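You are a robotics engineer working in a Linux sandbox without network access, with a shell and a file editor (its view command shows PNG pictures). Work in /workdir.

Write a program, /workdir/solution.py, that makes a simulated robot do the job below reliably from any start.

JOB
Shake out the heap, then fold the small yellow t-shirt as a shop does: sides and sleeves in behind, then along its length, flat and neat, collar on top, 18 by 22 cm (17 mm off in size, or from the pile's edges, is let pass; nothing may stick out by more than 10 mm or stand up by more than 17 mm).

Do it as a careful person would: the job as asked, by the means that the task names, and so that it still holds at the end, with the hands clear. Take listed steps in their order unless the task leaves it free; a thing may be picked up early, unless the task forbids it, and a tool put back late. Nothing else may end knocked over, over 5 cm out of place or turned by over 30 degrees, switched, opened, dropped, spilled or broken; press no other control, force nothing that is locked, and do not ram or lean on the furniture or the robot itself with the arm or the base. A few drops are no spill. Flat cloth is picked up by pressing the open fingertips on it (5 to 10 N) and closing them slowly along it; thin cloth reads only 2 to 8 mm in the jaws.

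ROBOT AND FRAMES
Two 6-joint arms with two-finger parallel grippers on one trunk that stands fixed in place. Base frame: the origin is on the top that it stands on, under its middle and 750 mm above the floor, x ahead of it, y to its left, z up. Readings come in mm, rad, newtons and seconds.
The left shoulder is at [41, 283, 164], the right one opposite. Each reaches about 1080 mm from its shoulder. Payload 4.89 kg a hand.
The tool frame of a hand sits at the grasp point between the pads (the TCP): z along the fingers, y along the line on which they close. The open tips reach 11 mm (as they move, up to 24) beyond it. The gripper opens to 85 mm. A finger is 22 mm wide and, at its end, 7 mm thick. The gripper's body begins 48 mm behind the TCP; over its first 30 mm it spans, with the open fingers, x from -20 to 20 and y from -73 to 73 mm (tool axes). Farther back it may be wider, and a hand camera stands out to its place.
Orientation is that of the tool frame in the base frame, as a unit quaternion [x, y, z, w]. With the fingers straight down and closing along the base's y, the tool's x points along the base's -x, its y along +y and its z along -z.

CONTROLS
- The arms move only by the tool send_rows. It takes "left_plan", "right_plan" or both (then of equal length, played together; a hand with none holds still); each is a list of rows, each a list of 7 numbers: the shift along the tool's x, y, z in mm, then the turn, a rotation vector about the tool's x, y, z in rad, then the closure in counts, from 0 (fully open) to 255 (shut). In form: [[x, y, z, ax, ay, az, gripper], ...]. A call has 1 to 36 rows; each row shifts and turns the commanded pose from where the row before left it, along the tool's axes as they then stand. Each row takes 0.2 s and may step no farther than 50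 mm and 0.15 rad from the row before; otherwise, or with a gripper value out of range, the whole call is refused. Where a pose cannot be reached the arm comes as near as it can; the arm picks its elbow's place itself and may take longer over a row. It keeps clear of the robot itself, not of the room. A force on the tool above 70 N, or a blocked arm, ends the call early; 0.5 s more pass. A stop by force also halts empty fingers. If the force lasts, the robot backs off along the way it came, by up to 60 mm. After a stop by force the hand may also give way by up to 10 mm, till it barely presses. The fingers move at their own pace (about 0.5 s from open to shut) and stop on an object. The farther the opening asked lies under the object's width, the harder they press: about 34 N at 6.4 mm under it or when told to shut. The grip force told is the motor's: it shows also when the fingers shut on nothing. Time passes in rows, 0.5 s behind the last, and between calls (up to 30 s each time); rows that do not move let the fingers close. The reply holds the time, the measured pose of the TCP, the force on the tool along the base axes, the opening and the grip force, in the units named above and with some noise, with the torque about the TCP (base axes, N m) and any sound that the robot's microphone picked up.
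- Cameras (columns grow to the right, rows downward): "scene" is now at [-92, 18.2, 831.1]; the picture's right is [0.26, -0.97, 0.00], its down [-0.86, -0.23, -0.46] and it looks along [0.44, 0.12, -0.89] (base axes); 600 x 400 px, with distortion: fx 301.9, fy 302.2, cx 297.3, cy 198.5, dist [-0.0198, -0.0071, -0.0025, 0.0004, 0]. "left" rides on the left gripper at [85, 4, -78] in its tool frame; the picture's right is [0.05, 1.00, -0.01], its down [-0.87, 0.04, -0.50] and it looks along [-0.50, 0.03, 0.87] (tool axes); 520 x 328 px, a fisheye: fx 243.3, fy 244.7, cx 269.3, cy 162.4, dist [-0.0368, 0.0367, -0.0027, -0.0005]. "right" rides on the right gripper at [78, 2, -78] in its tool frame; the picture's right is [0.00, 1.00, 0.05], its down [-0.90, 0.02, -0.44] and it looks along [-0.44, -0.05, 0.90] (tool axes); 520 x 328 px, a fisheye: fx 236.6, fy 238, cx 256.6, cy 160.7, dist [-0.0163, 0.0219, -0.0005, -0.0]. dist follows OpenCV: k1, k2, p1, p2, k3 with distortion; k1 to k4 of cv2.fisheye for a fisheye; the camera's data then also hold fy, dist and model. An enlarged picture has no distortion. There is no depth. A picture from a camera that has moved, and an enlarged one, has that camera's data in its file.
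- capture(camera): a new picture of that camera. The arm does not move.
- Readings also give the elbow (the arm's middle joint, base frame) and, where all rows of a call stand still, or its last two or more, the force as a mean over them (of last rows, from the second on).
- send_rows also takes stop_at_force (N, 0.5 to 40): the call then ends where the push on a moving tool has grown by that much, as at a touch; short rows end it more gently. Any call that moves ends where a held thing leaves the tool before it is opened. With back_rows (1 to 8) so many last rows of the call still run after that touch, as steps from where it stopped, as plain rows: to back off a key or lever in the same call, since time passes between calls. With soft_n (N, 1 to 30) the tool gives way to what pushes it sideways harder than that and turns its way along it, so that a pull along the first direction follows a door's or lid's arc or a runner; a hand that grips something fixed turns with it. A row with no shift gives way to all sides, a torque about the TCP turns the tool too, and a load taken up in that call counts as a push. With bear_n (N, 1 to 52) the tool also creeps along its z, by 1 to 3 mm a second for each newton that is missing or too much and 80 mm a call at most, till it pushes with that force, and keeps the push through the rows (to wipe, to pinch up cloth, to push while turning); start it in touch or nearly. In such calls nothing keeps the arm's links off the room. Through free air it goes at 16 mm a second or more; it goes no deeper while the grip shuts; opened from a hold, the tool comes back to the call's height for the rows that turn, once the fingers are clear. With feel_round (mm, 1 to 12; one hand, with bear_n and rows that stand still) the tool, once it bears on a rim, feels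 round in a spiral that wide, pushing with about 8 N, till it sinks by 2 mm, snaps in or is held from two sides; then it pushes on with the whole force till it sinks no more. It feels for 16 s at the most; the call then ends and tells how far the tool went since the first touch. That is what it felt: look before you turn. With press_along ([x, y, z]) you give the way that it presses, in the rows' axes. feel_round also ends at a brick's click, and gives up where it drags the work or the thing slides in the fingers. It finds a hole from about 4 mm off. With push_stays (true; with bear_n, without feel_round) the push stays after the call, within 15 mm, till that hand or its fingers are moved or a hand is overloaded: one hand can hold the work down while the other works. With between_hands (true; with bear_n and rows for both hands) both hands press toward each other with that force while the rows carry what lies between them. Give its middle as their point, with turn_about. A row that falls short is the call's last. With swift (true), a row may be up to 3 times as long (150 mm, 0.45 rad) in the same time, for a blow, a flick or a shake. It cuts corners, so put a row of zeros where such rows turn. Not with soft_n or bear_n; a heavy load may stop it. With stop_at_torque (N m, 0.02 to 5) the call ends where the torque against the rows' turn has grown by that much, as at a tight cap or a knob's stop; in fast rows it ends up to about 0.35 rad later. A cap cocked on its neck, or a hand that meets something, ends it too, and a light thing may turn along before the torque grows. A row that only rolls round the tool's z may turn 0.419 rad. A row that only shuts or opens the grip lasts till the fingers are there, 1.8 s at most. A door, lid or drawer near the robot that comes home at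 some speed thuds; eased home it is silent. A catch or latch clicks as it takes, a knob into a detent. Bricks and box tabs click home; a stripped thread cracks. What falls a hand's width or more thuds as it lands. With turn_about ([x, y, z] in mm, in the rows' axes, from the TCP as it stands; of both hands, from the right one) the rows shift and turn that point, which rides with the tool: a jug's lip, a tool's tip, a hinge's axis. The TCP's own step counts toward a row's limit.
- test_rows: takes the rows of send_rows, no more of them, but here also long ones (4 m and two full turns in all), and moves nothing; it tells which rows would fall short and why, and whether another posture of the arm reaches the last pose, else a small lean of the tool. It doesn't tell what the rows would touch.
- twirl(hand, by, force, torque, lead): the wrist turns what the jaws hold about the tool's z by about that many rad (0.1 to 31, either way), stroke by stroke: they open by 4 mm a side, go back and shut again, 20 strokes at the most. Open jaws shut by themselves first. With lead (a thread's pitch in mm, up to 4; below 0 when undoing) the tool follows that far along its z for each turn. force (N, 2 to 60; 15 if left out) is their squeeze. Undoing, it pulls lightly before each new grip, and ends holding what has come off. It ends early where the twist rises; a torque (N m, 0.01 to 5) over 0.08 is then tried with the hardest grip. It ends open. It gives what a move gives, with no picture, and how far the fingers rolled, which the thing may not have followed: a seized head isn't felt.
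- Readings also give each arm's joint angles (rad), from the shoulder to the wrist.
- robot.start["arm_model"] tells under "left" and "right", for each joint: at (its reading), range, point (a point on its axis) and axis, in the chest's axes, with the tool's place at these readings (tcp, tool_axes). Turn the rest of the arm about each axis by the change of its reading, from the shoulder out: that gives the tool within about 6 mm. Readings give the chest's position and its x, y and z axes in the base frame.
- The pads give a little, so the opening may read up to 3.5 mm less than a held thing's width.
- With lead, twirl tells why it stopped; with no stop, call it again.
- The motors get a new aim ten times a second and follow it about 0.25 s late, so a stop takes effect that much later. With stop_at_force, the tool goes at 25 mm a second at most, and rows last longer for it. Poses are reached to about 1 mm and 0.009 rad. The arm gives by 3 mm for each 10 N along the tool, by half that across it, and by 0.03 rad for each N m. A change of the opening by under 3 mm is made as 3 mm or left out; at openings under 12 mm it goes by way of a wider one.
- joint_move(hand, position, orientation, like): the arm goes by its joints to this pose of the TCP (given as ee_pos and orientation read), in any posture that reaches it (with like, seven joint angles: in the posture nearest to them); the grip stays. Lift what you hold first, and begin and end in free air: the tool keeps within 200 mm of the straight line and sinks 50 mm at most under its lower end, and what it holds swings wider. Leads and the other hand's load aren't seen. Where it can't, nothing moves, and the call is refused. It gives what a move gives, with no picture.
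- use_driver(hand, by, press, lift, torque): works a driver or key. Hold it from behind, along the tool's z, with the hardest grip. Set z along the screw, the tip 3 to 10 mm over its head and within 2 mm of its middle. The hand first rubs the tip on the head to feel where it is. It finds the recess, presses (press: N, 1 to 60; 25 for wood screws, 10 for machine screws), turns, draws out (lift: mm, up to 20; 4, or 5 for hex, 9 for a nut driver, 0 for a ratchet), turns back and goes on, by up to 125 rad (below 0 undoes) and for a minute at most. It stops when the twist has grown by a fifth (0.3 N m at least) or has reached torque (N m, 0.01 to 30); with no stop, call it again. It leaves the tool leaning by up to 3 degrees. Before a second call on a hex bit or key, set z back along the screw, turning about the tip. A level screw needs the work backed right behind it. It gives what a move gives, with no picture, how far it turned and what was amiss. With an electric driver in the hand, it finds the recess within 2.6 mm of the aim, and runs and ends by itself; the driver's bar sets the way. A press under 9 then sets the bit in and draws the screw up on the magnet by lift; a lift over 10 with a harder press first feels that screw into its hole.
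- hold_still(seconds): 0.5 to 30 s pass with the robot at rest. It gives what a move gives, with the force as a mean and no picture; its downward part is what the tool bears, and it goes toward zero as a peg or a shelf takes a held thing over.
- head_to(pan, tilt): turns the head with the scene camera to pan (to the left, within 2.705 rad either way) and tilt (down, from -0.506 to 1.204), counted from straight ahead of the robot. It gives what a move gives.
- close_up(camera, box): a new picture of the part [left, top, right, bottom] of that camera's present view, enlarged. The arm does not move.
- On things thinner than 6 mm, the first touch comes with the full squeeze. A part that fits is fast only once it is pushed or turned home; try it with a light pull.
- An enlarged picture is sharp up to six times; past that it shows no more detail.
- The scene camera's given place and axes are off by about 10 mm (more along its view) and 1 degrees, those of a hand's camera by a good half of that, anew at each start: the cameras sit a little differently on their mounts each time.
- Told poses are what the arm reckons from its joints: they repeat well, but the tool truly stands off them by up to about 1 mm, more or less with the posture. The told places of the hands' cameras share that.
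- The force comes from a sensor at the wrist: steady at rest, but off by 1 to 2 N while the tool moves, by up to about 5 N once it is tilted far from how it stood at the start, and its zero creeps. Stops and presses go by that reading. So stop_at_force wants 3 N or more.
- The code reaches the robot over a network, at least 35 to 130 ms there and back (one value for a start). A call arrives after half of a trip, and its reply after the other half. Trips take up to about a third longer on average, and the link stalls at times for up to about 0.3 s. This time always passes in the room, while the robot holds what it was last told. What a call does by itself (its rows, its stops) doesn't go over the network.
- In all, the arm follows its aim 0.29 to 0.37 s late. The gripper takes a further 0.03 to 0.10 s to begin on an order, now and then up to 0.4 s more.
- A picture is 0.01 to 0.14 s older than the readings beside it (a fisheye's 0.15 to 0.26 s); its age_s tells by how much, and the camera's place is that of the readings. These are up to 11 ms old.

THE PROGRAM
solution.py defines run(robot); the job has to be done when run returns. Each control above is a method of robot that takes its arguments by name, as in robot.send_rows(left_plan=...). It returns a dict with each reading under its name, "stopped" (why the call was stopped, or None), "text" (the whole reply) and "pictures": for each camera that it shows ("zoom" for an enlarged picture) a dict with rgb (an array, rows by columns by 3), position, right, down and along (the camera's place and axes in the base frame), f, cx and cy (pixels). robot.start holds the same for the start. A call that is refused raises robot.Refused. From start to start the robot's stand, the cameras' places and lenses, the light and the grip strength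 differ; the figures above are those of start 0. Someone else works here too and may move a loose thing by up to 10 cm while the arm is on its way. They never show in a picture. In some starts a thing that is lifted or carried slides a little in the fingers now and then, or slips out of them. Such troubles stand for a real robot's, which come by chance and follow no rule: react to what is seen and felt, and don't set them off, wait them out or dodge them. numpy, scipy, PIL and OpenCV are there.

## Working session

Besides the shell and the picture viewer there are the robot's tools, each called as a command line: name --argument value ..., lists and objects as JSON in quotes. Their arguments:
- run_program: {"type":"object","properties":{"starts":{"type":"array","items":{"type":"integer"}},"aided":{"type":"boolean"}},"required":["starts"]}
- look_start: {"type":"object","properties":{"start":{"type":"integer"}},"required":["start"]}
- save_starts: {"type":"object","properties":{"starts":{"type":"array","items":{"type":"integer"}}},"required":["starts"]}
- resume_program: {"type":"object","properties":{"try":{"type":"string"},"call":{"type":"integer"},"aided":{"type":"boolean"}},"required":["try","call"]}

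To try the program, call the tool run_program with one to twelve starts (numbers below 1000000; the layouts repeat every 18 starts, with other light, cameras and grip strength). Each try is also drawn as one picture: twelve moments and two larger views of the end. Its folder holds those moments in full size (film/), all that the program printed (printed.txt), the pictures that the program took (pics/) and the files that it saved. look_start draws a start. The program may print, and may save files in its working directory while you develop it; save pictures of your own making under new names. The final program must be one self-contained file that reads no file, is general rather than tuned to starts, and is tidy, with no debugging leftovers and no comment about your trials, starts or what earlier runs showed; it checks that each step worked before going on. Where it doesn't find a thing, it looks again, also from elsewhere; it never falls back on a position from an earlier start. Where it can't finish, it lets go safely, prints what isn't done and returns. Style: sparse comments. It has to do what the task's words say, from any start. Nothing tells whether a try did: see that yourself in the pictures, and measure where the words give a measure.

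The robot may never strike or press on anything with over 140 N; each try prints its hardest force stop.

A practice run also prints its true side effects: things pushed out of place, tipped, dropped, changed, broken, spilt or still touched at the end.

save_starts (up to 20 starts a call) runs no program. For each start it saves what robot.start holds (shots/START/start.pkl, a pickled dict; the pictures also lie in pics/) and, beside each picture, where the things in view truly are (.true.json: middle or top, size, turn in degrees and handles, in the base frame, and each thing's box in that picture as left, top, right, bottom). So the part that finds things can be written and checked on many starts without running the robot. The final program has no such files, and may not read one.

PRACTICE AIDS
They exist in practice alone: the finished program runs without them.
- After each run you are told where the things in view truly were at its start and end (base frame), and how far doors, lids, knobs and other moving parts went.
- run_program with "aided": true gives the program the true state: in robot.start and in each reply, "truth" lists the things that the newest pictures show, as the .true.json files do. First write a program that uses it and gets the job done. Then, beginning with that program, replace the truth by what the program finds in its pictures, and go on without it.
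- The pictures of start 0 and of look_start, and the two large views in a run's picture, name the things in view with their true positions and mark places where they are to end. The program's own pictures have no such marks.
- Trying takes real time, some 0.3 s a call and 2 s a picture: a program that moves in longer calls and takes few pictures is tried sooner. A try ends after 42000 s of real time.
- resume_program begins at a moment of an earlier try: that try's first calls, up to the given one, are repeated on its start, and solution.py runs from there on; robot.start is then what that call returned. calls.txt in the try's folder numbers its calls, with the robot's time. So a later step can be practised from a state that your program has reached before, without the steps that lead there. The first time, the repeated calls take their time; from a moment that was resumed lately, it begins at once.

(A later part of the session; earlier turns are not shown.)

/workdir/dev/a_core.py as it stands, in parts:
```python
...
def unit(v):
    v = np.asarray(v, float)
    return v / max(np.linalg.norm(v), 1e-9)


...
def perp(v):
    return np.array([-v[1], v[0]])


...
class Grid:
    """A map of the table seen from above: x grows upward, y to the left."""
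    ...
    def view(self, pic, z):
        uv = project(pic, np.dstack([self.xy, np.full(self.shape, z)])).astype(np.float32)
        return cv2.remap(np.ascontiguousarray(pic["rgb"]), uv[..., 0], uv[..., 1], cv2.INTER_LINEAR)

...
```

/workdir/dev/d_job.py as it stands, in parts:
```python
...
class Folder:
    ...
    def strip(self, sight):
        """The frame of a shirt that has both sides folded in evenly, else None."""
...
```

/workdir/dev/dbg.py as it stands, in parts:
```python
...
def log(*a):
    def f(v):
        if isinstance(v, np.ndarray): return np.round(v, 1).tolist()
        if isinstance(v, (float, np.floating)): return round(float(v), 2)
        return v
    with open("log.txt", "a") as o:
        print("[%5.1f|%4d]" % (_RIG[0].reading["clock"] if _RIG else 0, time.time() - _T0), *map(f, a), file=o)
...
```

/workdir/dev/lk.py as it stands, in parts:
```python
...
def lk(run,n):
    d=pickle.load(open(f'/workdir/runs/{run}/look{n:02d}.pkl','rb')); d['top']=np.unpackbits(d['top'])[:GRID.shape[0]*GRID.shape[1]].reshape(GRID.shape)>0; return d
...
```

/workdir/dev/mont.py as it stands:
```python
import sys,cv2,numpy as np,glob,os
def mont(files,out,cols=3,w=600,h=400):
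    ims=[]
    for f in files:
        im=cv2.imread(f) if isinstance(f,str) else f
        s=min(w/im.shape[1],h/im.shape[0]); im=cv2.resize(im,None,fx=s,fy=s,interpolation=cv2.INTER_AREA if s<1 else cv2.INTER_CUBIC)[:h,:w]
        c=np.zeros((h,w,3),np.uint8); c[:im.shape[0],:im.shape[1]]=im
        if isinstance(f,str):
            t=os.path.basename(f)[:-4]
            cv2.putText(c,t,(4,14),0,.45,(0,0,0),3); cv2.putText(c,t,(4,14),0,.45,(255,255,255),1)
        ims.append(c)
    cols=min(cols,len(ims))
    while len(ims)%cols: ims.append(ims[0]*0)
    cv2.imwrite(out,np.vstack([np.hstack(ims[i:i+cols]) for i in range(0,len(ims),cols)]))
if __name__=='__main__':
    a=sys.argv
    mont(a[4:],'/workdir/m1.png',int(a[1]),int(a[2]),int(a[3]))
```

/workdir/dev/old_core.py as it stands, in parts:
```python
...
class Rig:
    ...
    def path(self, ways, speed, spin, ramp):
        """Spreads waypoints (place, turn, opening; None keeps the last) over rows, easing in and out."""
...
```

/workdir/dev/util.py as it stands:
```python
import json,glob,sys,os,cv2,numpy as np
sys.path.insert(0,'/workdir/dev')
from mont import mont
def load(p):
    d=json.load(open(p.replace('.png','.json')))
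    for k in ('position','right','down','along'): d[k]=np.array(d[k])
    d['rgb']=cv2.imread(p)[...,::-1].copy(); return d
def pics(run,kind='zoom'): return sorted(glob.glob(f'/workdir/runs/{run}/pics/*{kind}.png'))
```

```bash
cd /workdir && cat > dev/sm.py <<'EOF'
import sys,glob,re
sys.path.insert(0,'/workdir/dev')
from mont import mont
import cv2,numpy as np
run=sys.argv[1]; W=int(sys.argv[2]) if len(sys.argv)>2 else 175
only=sys.argv[3:] 
rows=[]
for d in sorted(glob.glob(f'/workdir/runs/{run}_start*'),key=lambda d:int(d.split('start')[-1])):
    n=d.split('start')[-1]
    if only and n not in only: continue
    out=[]
    for l in open(d+'/log.txt'):
        t=l[l.find(']')+2:].strip()
        if t.startswith('variant'): out.append(re.sub("[{}' ]|variant|'snap': 1,","",t))
        elif t.startswith('ACT'): out.append('\n   '*0+'|'+re.sub(r"[(' )]",'',t[4:].split('[')[0]))
        elif t.startswith('pinched'): out.append('w'+'/'.join(re.findall(r' w([\d.]+)',t)))
        elif t.startswith('SETBACK'): out.append('!'+t[8:45])
        elif t.startswith('astray') and float(t.split()[1])>100: out.append(t)
        elif t.startswith('front'): out.append('F'+t.split()[1])
        elif t.startswith('last lay'): out.append('L'+','.join(t.split()[2:4]))
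        elif 'Error' in l: out.append(l.strip())
    print(n,' '.join(out),l[:13])
    ims=[cv2.imread(f) for f in sorted(glob.glob(d+'/v*.jpg'))]
    for i,im in enumerate(ims): cv2.putText(im,f'{n}:{i+1}',(8,45),0,1.5,(255,255,255),3)
    rows.append(ims[1:])
if W:
    cols=1920//W; flat=[]
    for r in rows: flat+=r+[r[0]*0]*(-len(r)%cols)
    mont(flat,'/workdir/m1.png',cols,W,W)
EOF
python3 dev/sm.py 012 190
```

```text
0 shoulder_bite:22,rise:0.85,snap:1,extra:0 |1tip w3.5/36.3 |2cuff,cuff,-1 w4.0/2.4 F0 |3corner,cuff,1 w3.3/2.4 F0 |4corner,yoke,1 astray 2696.0 !the shirt has been moved  -3.84]|righ |5corner,shoulder,1 astray 892.0 !the shirt has been moved  -3.84]|righ |6corner,neck,1 astray 1120.0 !the shirt has been moved -3.665]|righ |7corner,yoke,1 astray 2716.0 !the shirt has been moved  -3.84]|righ |8corner,yoke,1 astray 2712.0 !the shirt has been moved  -3.84]|righ |9corner,shoulder,1 astray 1004.0 !the shirt has been moved  -3.84]|righ |10corner,neck,1 astray 844.0 !the shirt has been moved -3.665]|righ |11gaveup [129.7|1231] 
1 shoulder_bite:22,rise:0.85,snap:1,extra:10 |1tip w4.8/36.4 |2ends astray 556.0 !the shirt has been moved 4.189]|right |3ends w3.1/6.4 |4corner,yoke,1 w5.9/3.9 F1815 |5hem,yoke,1 w3.6/4.8 F0 L-1,none |6hem,yoke,1 w3.6/4.8 F649 L1,none |7corner,shoulder,1 w2.5/4.5 F0 |8hem,yoke,1 astray 468.0 !the shirt has been moved right joints |9hem,yoke,1 astray 368.0 w3.9/3.9 F1192 L1,none |10corner,yoke,1 w2.8/3.9 F0 |11gaveup [219.0|2827] 
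2 shoulder_bite:22,rise:0.6,snap:1,extra:0 |1tip w36.1/3.4 |2corner,neck,1 w3.0/4.6 |3corner,cuff,1 w0.0/3.4 !the left hand holds no cloth  joints  |4corner,shoulder,1 w2.7/4.2 F0 |5hem,yoke,1 w3.4/2.7 F1033 L1,9.16 |6corner,yoke,1 w3.4/4.9 F0 |7hem,yoke,1 w4.6/4.2 F1572 L1,9.16 |8corner,shoulder,1 astray 152.0 w3.0/2.7 F0 |9hem,yoke,1 w4.2/4.6 F0 L-1,21.45 |10corner,yoke,1 w4.6/3.4 F0 |11gaveup [266.5|3106] 
3 shoulder_bite:22,rise:0.85,snap:1,extra:10 |1tip w3.6/36.4 |2corner,cuff,1 w3.2/2.9 F1004 |3hem,yoke,1 w2.9/3.6 F0 L-1,6.4 |4corner,yoke,1 astray 1716.0 !the shirt has been moved .014]|right  |5corner,shoulder,1 astray 932.0 !the shirt has been moved .014]|right  |6corner,neck,1 w3.2/3.6 F0 |7corner,yoke,1 w3.2/4.0 F0 |8hem,yoke,1 astray 504.0 !the shirt has been moved ight joints  |9hem,yoke,1 astray 120.0 w2.9/4.4 F1076 L1,4.46 |10corner,shoulder,1 w3.2/7.2 F1359 |11gaveup [195.4|2322] 
4 shoulder_bite:22,rise:0.85,snap:1,extra:10 |1tip w36.5/3.8 |2ends astray 216.0 w3.8/4.5 |3corner,neck,1 w3.5/2.6 F1235 |4hem,yoke,1 astray 1256.0 !the shirt has been moved -3.84]|right |5hem,yoke,1 astray 736.0 !the shirt has been moved 3.665]|right |6hem,yoke,1 astray 1576.0 !the shirt has been moved 3.665]|right |7hem,yoke,1 astray 1404.0 !the shirt has been moved 3.665]|right |8hem,yoke,1 astray 1284.0 !the shirt has been moved 3.665]|right |9hem,yoke,1 astray 1424.0 !the shirt has been moved 3.665]|right |10hem,yoke,1 astray 1520.0 !the shirt has been moved 3.665]|right |11gaveup [125.3|1333] 
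6 shoulder_bite:22,rise:0.6,snap:1,extra:0 |1tip w3.5/36.5 |2ends w3.5/4.1 |3corner,cuff,1 w4.3/3.2 F1454 |4corner,shoulder,1 w4.1/3.2 F0 |5hem,yoke,1 w4.1/3.2 F320 L1,12.56 |6fold0.4 w3.2/3.2 |7fold0.3 w0.0/2.7 !the left hand holds no cloth 7]|right |8fold0.3 w3.2/5.7 |9end |10patted [209.1|2552] 
8 shoulder_bite:22,rise:0.85,snap:1,extra:10 |1tip w36.3/3.6 |2ends astray 608.0 !the shirt has been moved 63]|right jo |3ends w3.1/4.8 |4tip w2.3/36.8 |5ends w3.6/3.6 |6corner,cuff,-1 astray 624.0 !the shirt has been moved ght joints a |7corner,cuff,1 w3.1/3.6 F1269 |8hem,yoke,1 astray 5844.0 !the shirt has been moved ght joints a |9hem,yoke,1 astray 5812.0 !the shirt has been moved ght joints a |10hem,yoke,1 astray 5604.0 !the shirt has been moved ght joints a |11gaveup [163.9|1842] 
9 shoulder_bite:22,rise:0.85,snap:1,extra:0 |1tip w4.8/36.3 |2ends w3.2/3.7 |3hem,yoke,1 w3.7/3.9 F0 L-1,20.42 |4fold0.7 w2.8/2.1 |5fold0.7 w2.3/2.3 |6end |7patted [161.6|1802] 
11 shoulder_bite:22,rise:0.6,snap:1,extra:0 |1tip w3.5/36.3 |2corner,cuff,-1 w4.0/4.0 F0 |3corner,yoke,1 astray 336.0 w2.4/3.5 F0 |4hem,yoke,1 w3.5/4.0 F918 L1,7.54 |5fold0.4 w2.9/2.0 |6fold0.3 w2.4/6.8 |7end |8patted [177.6|2050] 
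14 shoulder_bite:22,rise:0.6,snap:1,extra:10 |1tip w36.8/3.7 |2ends w3.7/3.7 |3corner,cuff,1 w2.8/3.2 F1466 |4hem,yoke,1 w3.7/3.9 F1554 L1,7.92 |5fold0.4 w2.3/2.3 |6fold0.3 w6.0/2.1 |7end |8patted [186.8|2199] 
```

View /workdir/m1.png

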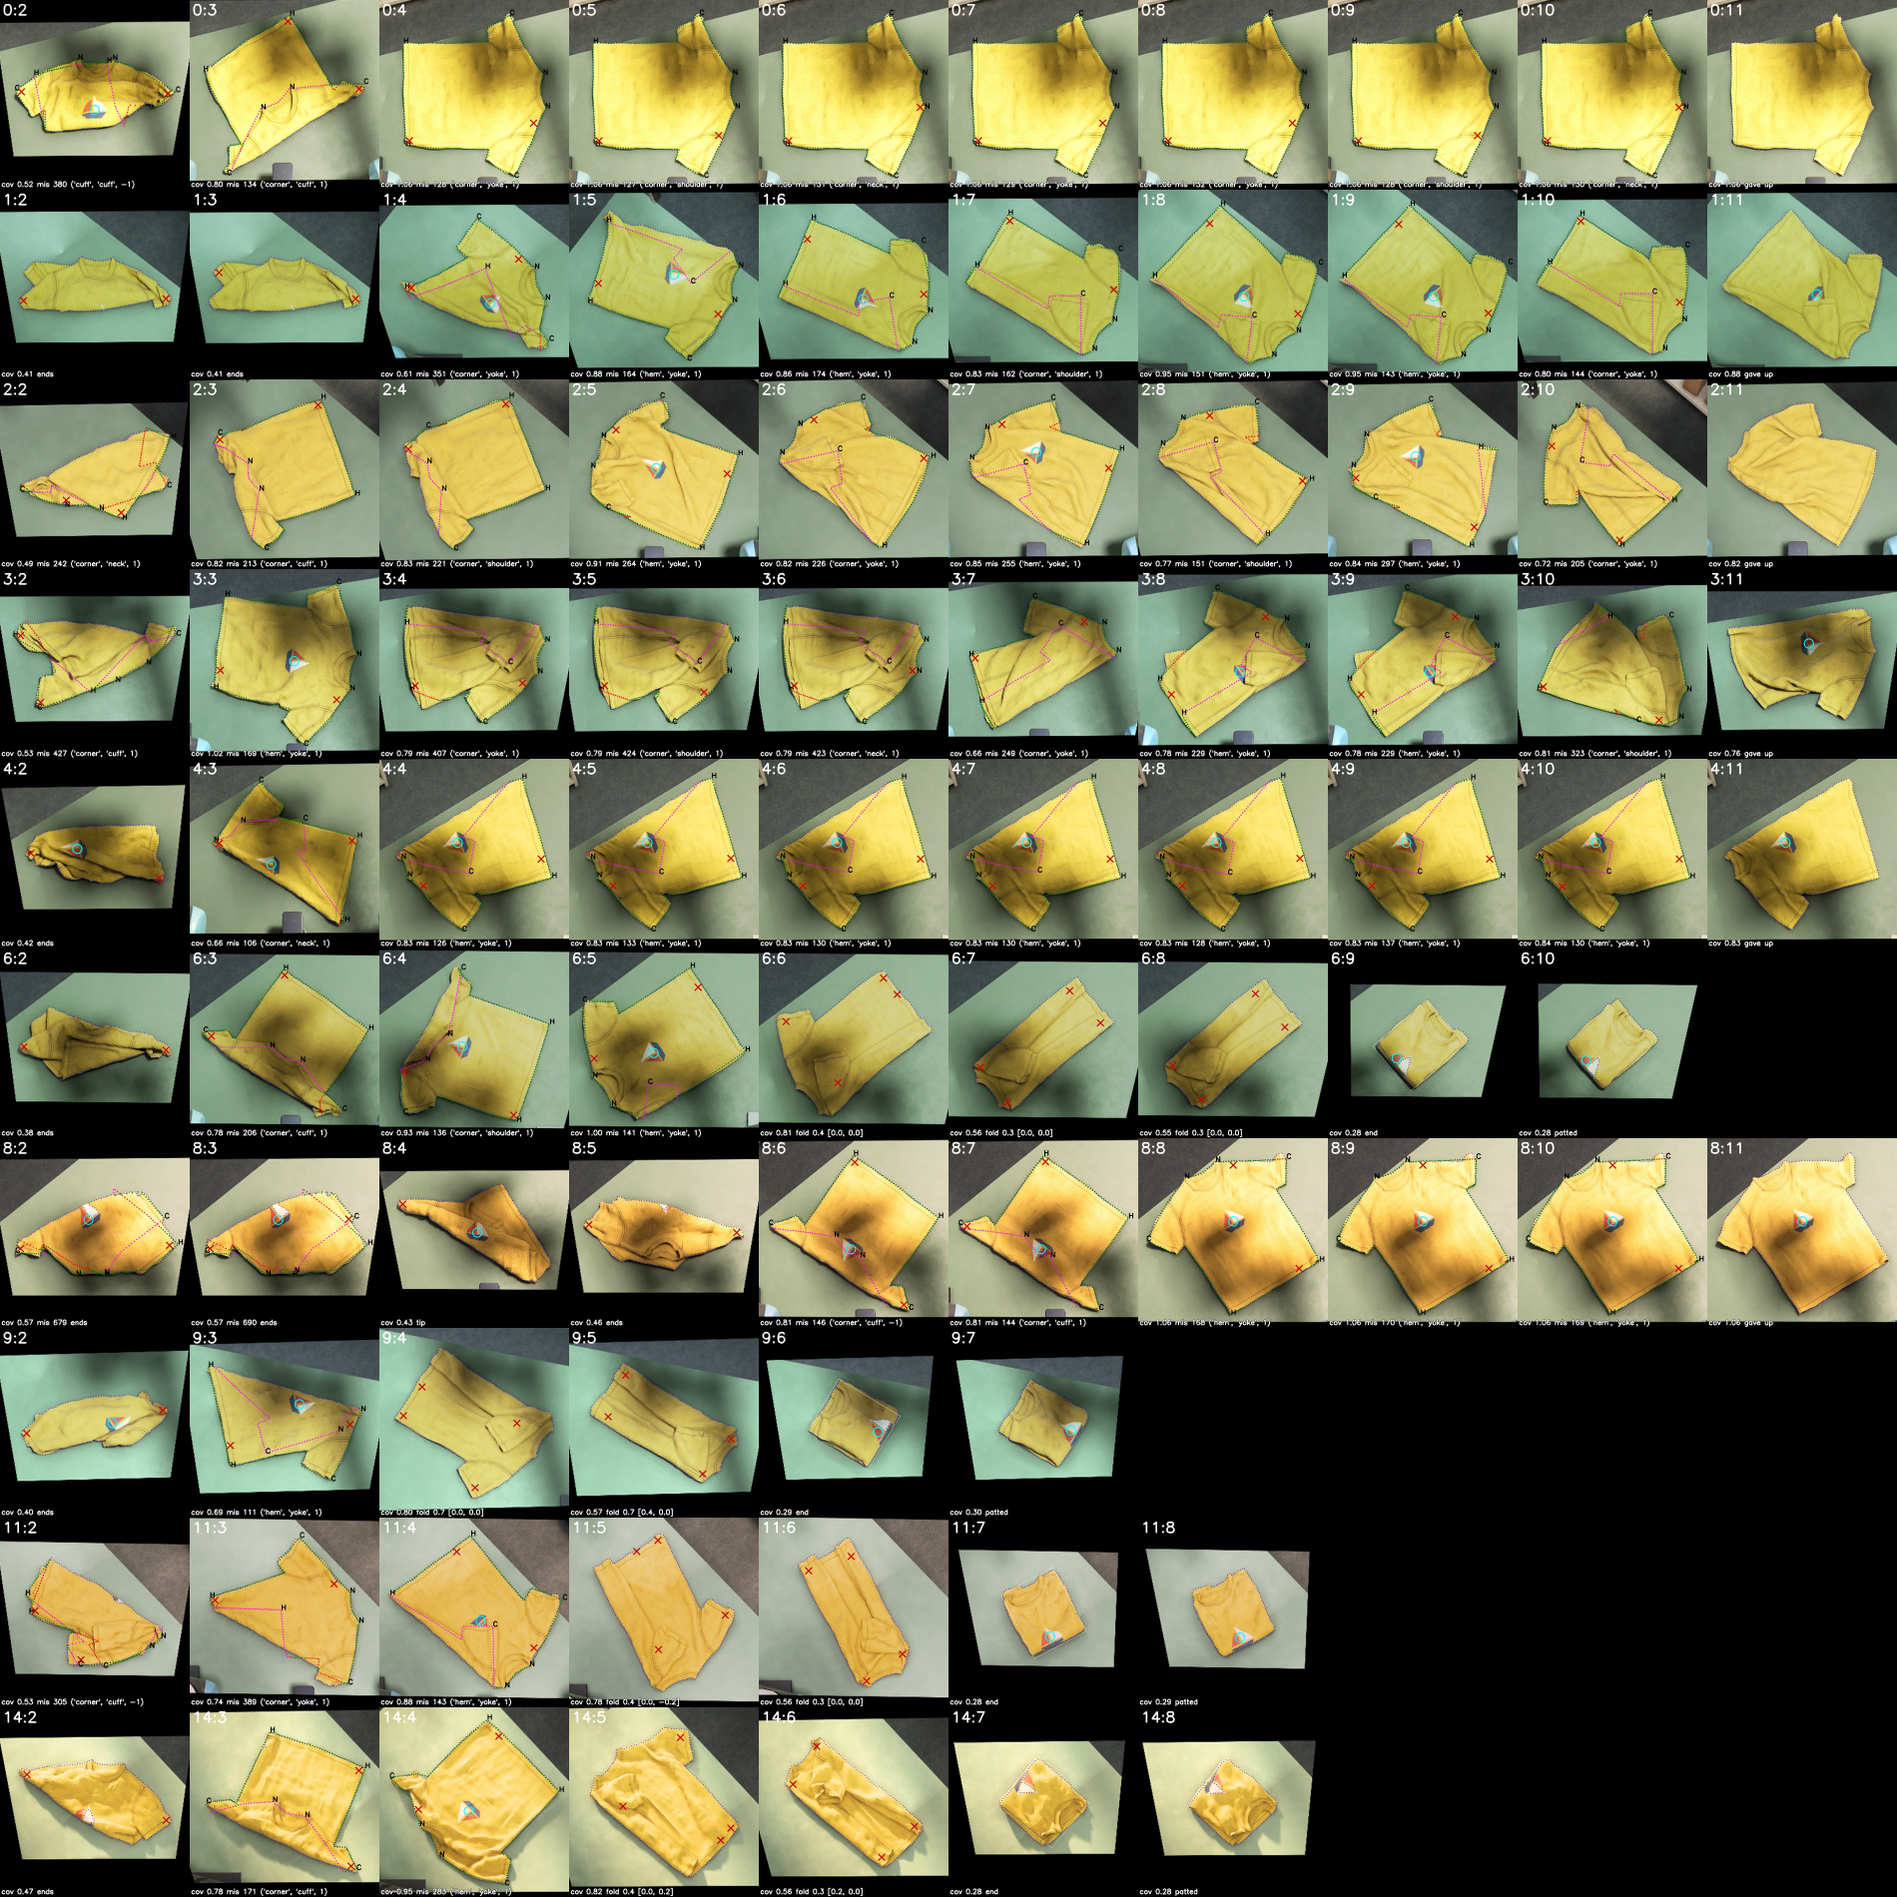

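```bash
cd /workdir && for s in 6 9 11 14; do echo == $s; grep -E "survey" runs/012_start$s/log.txt | cut -c1-70; sed -n '/half/,$p' runs/012_start$s/log.txt | grep -E "half|strip|top|packet|pat " | sed 's/truth.*top/TOP/' | cut -c13-420 | tr -d ','; done; python3 - <<'EOF'
import glob,sys
sys.path.insert(0,'dev')
from mont import mont
out=[]
for s in (6,9,11,14):
    r=f'runs/012_start{s}'
    v=sorted(glob.glob(r+'/v*.jpg')); w=sorted(glob.glob(r+'/pics/*left.png')+glob.glob(r+'/pics/*right.png'))
    out+=[v[-2],w[-4],w[-3],w[-2]]
mont(out,'m1.png',4,480,380)
EOF
```

```text
== 6
[ 18.9|  26] survey [-7.599999999999998, -7.699952028063581] [0.0005, 
 half 122.99 crease [4 2 2 2 1 0 0 -2 -2 -3 -4 -4 -4 -2 -3 -3 -1 0 0 0 1 6 7] body [150 151 151 153 153 154 155 154 154 153 153 154] hem [1 -1 5 4 2 0 0 2 1 1 1 0 0 0] 242.85 435.36
 TOP 15.0 [373.0 -82.0 -1.0] 
 strip [89 89 91 91 93 93 92 92 91 91 90 89 89 89 90 90 89 88 88 88 88 88 89] [-93 -93 -93 -93 -92 -91 -90 -89 -88 -87 -87 -88 -87 -87 -88 -88 -88 -89 -87 -88 -91 -92 -93] [-1 -2 2 2 0 -1 1 1 -2 -4 -7]
 top 437.0 [[68.0 421.5] [-68.0 428.5]]
 TOP 15.0 [374.0 -83.0 -1.0] 
 strip [88 89 91 92 92 94 94 95 93 92 91 90 89 89 90 89 89 90 91 90 89 88 87] [-94 -94 -93 -93 -93 -92 -91 -90 -90 -89 -88 -89 -89 -88 -89 -89 -87 -89 -88 -89 -92 -93 -94] [4 2 7 7 5 5 6 7 3 2 0]
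 top 425.94 [[68.0 409.5] [-68.0 410.5]]
 TOP 26.0 [445.0 -165.0 4.0] 
 packet [-95.7 -18.3] [94.7 211.3]
 pat l [346.9 -138.6 24.3] F[-0.2 0.5 11.5] w22.4 r [420.5 -431.5 360.8] F[0.3 -0.2 0.2] w36.7 
 TOP 22.0 [444.0 -165.0 3.0] 
== 9
[ 20.0|  27] survey [-4.699904056223062, -4.599759816740175] [-0.0047,
 half 113.8 crease [4 6 2 2 -2 -4 -4 -3 -4 -3 -3 -2 -3 -3 -3 -1 0 0 0 -2 2 7 9] body [165 164 164 164 165 163 162 160 157 155 154 154] hem [1 -2 -2 3 3 0 -1 0 0 1 2 2 2 2] 238.06 429.0
 TOP 21.0 [405.0 -89.0 3.0] 
 strip [92 91 92 93 94 93 92 93 93 92 91 91 89 89 89 88 87 88 89 90 91 92 94] [-98 -98 -97 -96 -92 -90 -89 -89 -89 -89 -90 -91 -88 -89 -90 -90 -91 -92 -89 -89 -89 -93 -96] [4 0 2 6 6 6 1 -2 -5 -7 -5]
 top 432.94 [[68.0 408.5] [-68.0 428.5]]
 TOP 34.0 [460.0 1.0 10.0] 
 packet [-104.1 -0.2] [98.4 217.4]
 pat l [419.8 430.9 361.9] F[0.3 0.0 0.3] w36.1 r [468.6 -99.8 27.7] F[0.4 -1.3 8.4] w22.1 
 TOP 29.0 [458.0 -1.0 7.0] 
== 11
[ 19.2|  24] survey [-6.999904016029323, -6.699808127403408] [0.0046, 
 half 136.53 crease [-1 0 0 0 2 1 2 0 1 1 0 -1 -3 -4 -3 -3 -1 0 0 1 0 3 4] body [149 150 150 149 148 148 147 148 148 148 147 148] hem [-1 0 -4 -3 15 15 12 10 12 12 10 7 7 2] 235.3 442.58
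 TOP 30.0 [350.0 115.0 2.0] 
 strip [89 89 90 91 92 93 92 93 93 93 91 89 88 89 89 90 90 93 92 93 94 95 95] [-90 -90 -90 -91 -92 -92 -92 -93 -92 -91 -91 -91 -89 -89 -89 -89 -90 -90 -92 -95 -93 -92 -95] [-7 -4 0 7 8 8 8 -7 -10 -6 -7]
 top 440.59 [[68.0 433.5] [-68.0 412.5]]
 TOP 38.0 [448.0 167.0 7.0] 
 packet [-98.7 -4.9] [100.0 216.0]
 pat l [421.7 431.2 360.7] F[0.3 -0.2 0.4] w36.3 r [402.7 78.1 26.1] F[1.2 0.4 6.5] w22.0 
 TOP 35.0 [447.0 167.0 5.0] 
== 14
[ 19.7|  27] survey [0.0, -0.09976022107617055] [-0.0171, -0.0042, 0.0
 half 182.2 crease [-3 0 0 0 0 0 0 0 0 0 0 -1 0 0 0 0 0 1 1 0 0 0 -1] body [143 145 146 149 151 153 155 158 161 162 163 165] hem [1 -2 -3 -6 -7 -9 -10 -11 -11 -14 -14 -13 -12 -11] 257.39 425.78
 TOP 34.0 [392.0 160.0 8.0] 
 strip [91 91 91 92 95 95 96 93 91 96 95 90 88 91 91 91 89 89 89 88 91 93 92] [-90 -90 -93 -93 -93 -93 -93 -93 -93 -93 -92 -91 -91 -92 -92 -93 -91 -91 -91 -91 -91 -90 -88] [10 6 5 3 2 0 0 -5 -3 -3 -2]
 top 430.68 [[68.0 431.5] [-68.0 413.5]]
 TOP 42.0 [320.0 70.0 15.0] 
 packet [-103.7 -6.6] [98.1 211.2]
 pat l [420.5 429.4 361.6] F[-0.3 -0.9 -0.1] w35.6 r [324.2 170.8 32.1] F[-0.2 -1.4 6.3] w21.6 
 TOP 36.0 [320.0 71.0 13.0] 
```

View /workdir/m1.png

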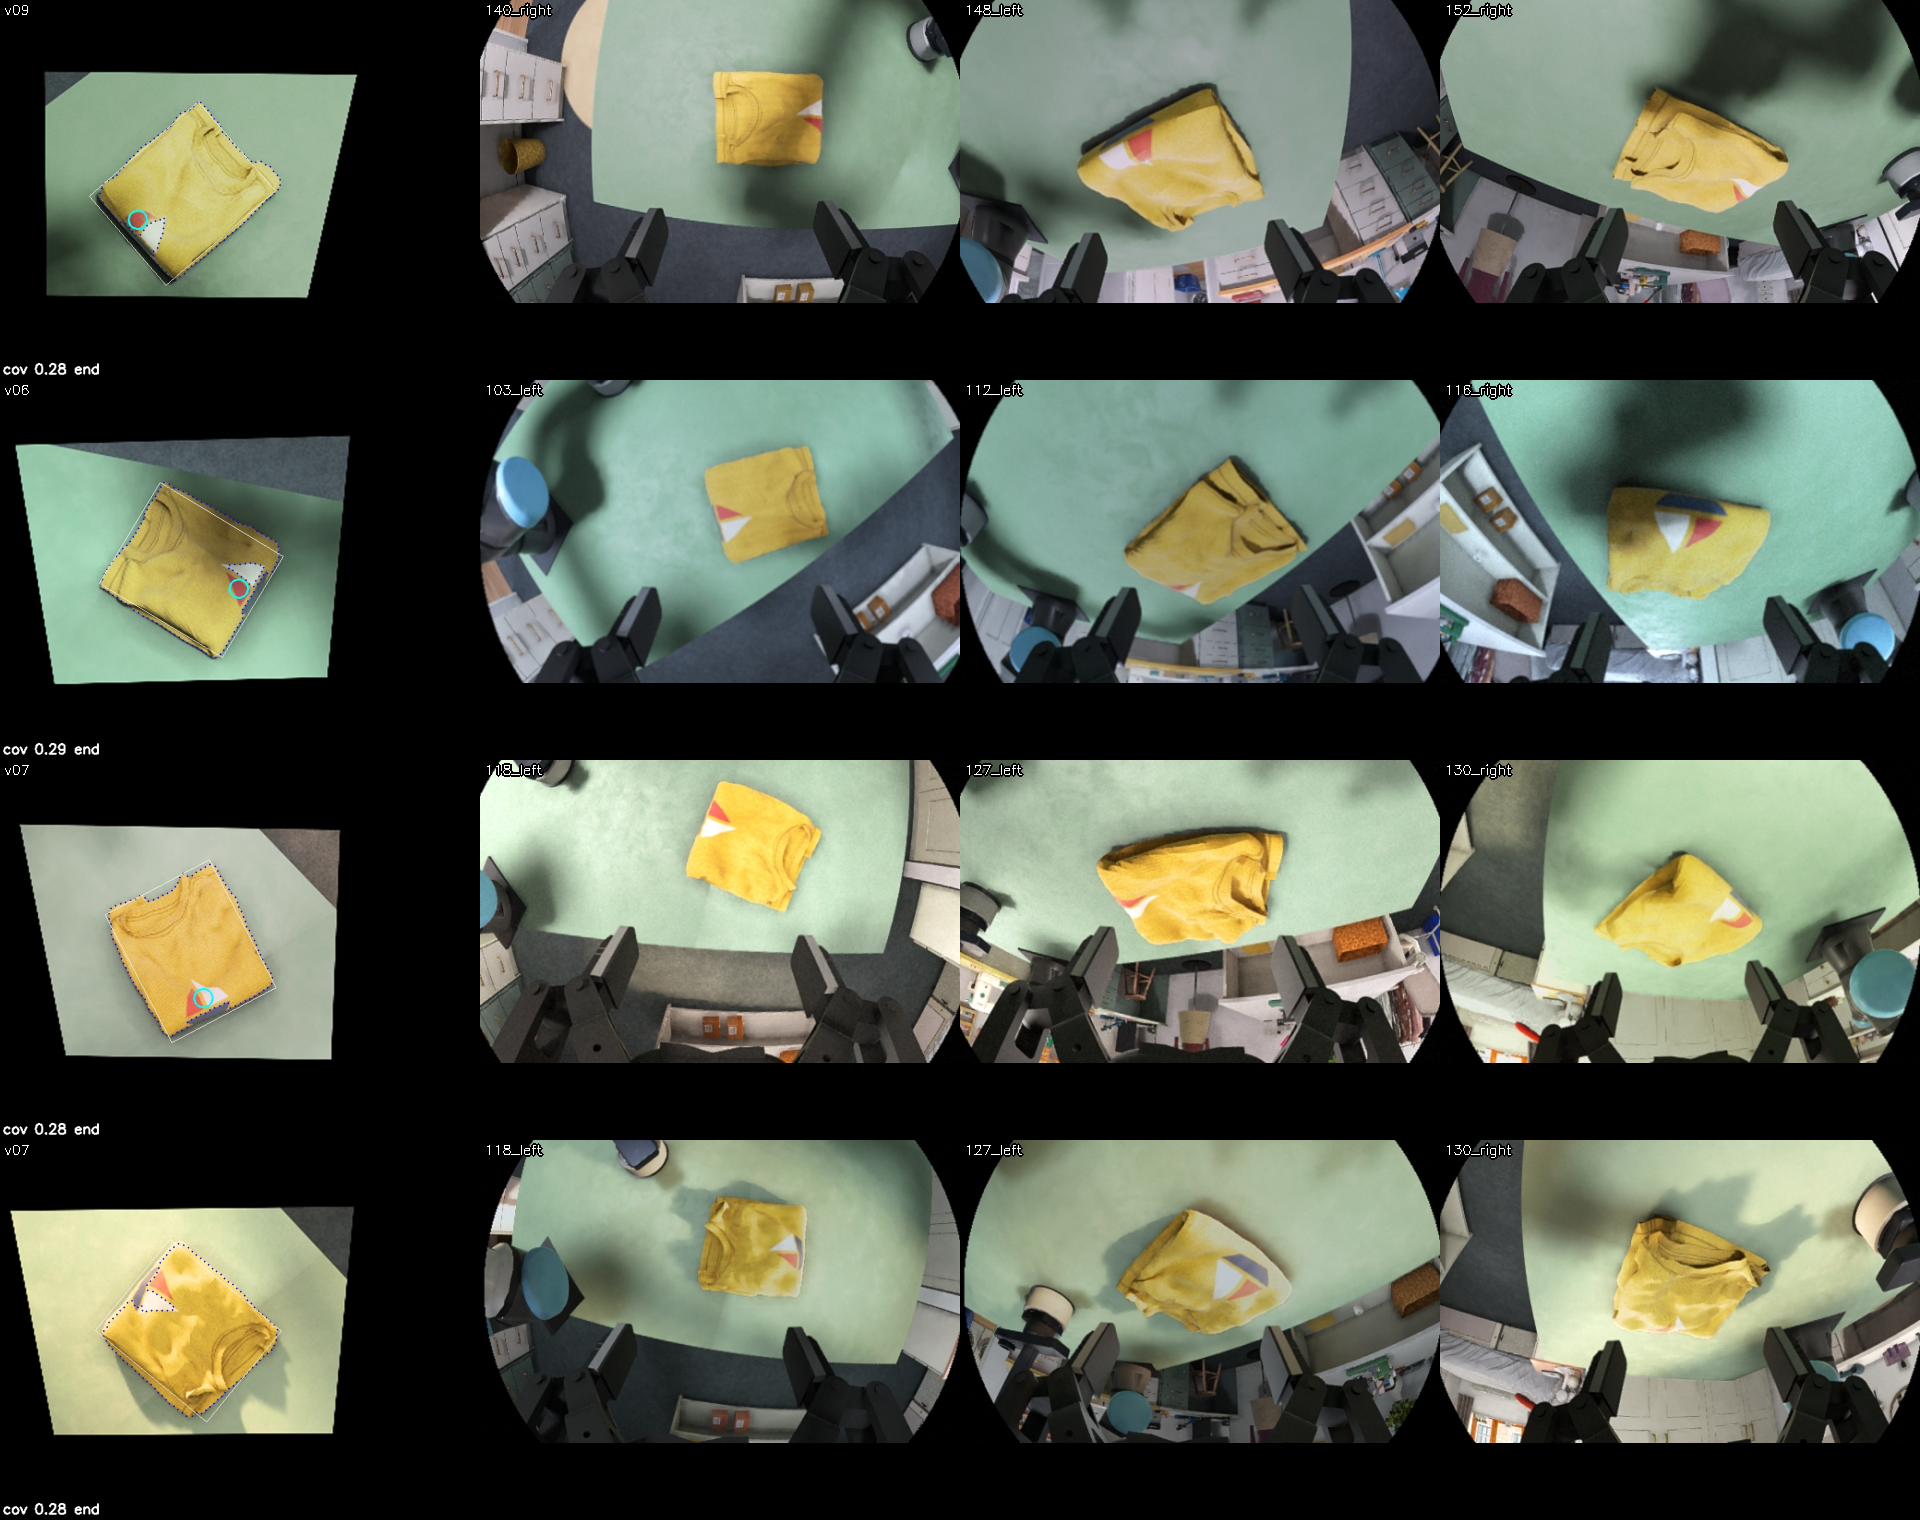

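```bash
cd /workdir && cat > dev/rel.py <<'EOF'
exec(open('/workdir/dev/lk.py').read())
def relief0(pics, z, middle):
    grid = Grid(0.6, (middle[0]-165, middle[0]+165), (middle[1]-165, middle[1]+165))
    level = z + 20
    views = [grid.view(p, level) for p in pics]
    def texture(rgb):
        g = np.log(rgb.astype(np.float32).sum(2) + 30)
        g = cv2.GaussianBlur(g, (0,0), 0.8) - cv2.GaussianBlur(g, (0,0), 8)
        g = g / np.sqrt(cv2.GaussianBlur(g*g, (0,0), 10) + 1e-5)
        return np.clip(128 + 45*g, 0, 255).astype(np.uint8)
    t = [texture(v) for v in views]
    dis = cv2.DISOpticalFlow_create(2); dis.setFinestScale(0); dis.setPatchSize(16); dis.setPatchStride(4)
    out = []
    eye = pics[1]['position']
    for k in (0, 2):
        flow = dis.calc(t[1], t[k], None)
        d = -flow[..., ::-1] * grid.cell
        base = (eye - pics[k]['position'])[:2]
        s = d @ base / (base @ base)
        out.append((20 + (eye[2]-level) * s / (1 + s), d @ perp(unit(base))))
    return grid, views, t, out
if __name__=='__main__':
    ims=[]
    for a in sys.argv[1:]:
        r,n=a.split(':'); d=pickle.load(open(f'/workdir/runs/{r}/relief{int(n):02d}.pkl','rb'))
        grid,views,t,out=relief0(d['pics'],d['z'],d['middle'])
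        col=lambda h,lo,hi:cv2.applyColorMap(np.clip((h-lo)/(hi-lo)*255,0,255).astype(np.uint8),cv2.COLORMAP_TURBO)
        ims+=[views[1][...,::-1].copy(),cv2.cvtColor(t[1],8),col(out[0][0],-5,45),col(out[1][0],-5,45),col(out[0][1],-3,3)]
    mont(ims,'/workdir/m1.png',5,384,384)
EOF
python3 dev/rel.py 012_start6:2 012_start9:2 012_start11:2 012_start14:2
```

```text
(no output)
```

View /workdir/m1.png

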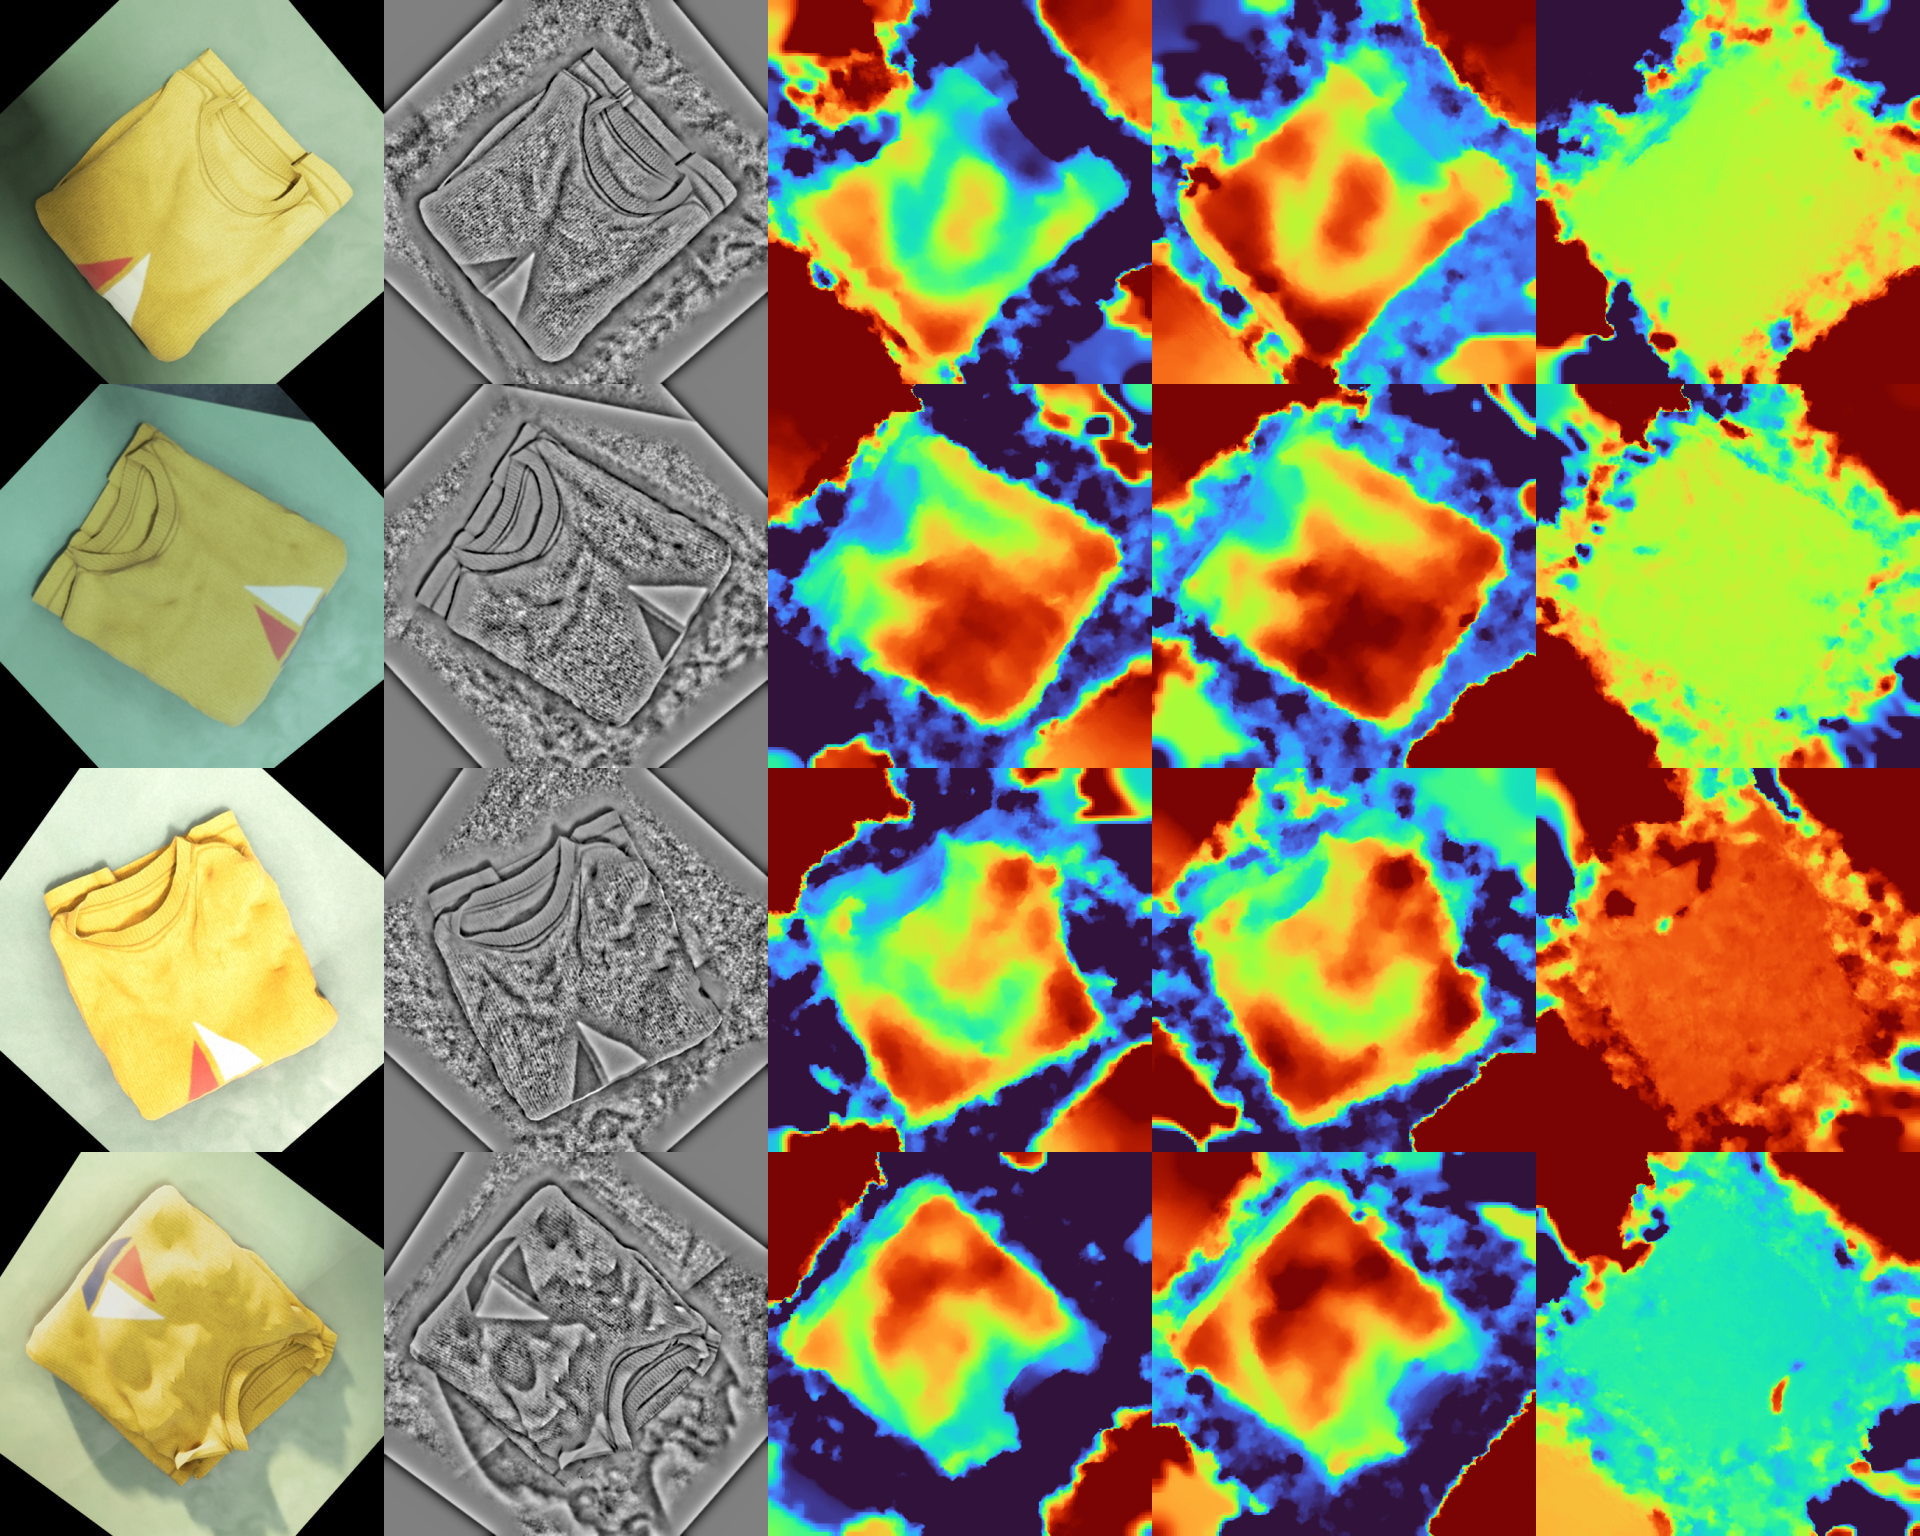

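```bash
cd /workdir && cat > dev/hang.py <<'EOF'
import glob,json,re,sys
sys.path.insert(0,'/workdir/dev')
from mont import mont
import cv2
out=[]
for a in sys.argv[1:]:
    r,acts=a.split(':'); r='/workdir/runs/'+r
    z=[f for f in sorted(glob.glob(r+'/pics/*_zoom.png'))[4:] if not glob.glob(r+'/pics/%03d_scene.png'%(int(f.split('/')[-1][:3])-1))]
    hang={}; i=0
    for l in open(r+'/log.txt'):
        t=l[l.find(']')+2:].split()
        if t[:1]==['ACT']: act=int(t[1])
        if t[:1]==['front']: hang[act]=z[i]; i+=1
    for k in map(int,acts.split(',')):
        out+=[r+'/v%02d.jpg'%k,hang.get(k,r+'/v%02d.jpg'%k),r+'/v%02d.jpg'%(k+1)]
mont(out,'/workdir/m1.png',6,320,320)
EOF
python3 dev/hang.py 012_start2:4,5,6,7,8,9 012_start3:3,6,7,9 012_start6:5 012_start11:4; grep -E "span|lay" runs/012_start[23]/log.txt | cut -c15-16,37-120 | tr '\n' ';'
```

```text
2/ lay 0 31.88 [310.3, 247.0] 3.23 [-0.1, 1.0];2/ span 172.24 421.1;2/ lay 0 29.73 [554.8, 180.1] 1.99 [0.9, 0.4];2/ span 328.4 370.36;2/ lay 1 32.99 [187.6, 10.9] 1.15 [-0.9, 0.4];2/ span 365.45 374.0;2/ last lay 1 9.16 [334.2, 142.4] 0.87 [-0.8, 0.6] 0.1 [265.4, -61.0] [0.6, 0.8];2/ span 356.12 392.2;2/ lay 1 32.44 [202.1, 19.2] 1.01 [-0.8, 0.5];2/ span 352.47 374.0;2/ last lay 1 9.16 [334.2, 142.4] 0.87 [-0.8, 0.6] 0.1 [265.4, -61.0] [0.6, 0.8];2/ span 347.36 370.36;2/ lay 1 31.57 [175.0, 16.9] 1.15 [-0.9, 0.4];2/ span 391.85 374.0;2/ last lay -1 21.45 [548.8, -13.5] 0.87 [0.8, -0.6] 0.7 [360.5, -116.5] [0.6, 0.8];2/ span 355.26 392.2;2/ lay 1 32.44 [202.1, 19.2] 1.01 [-0.8, 0.5];3/ lay 0 28.43 [381.9, -242.8] 0.21 [0.2, -1.0];3/ span 213.21 322.96;3/ lay -1 -1.75 [533.4, 49.3] 1.71 [1.0, 0.1];3/ span 367.2 384.0;3/ last lay -1 6.4 [461.4, -30.3] 1.43 [1.0, -0.1] 0.7 [412.0, 178.6] [-0.1, -1.0];3/ span 364.91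 421.1;3/ lay 1 32.44 [216.8, -36.6] 2.13 [-0.8, -0.5];3/ span 352.28 392.2;3/ lay 1 32.44 [202.1, -3.2] 2.13 [-0.8, -0.5];3/ span 373.61 384.0;3/ last lay 1 4.46 [222.8, 29.6] 1.29 [-1.0, 0.3] 0.1 [352.9, 200.3] [-0.3, -1.0];3/ span 368.4 370.36;3/ lay -1 31.26 [498.5, 39.2] 1.71 [1.0, 0.1];
```

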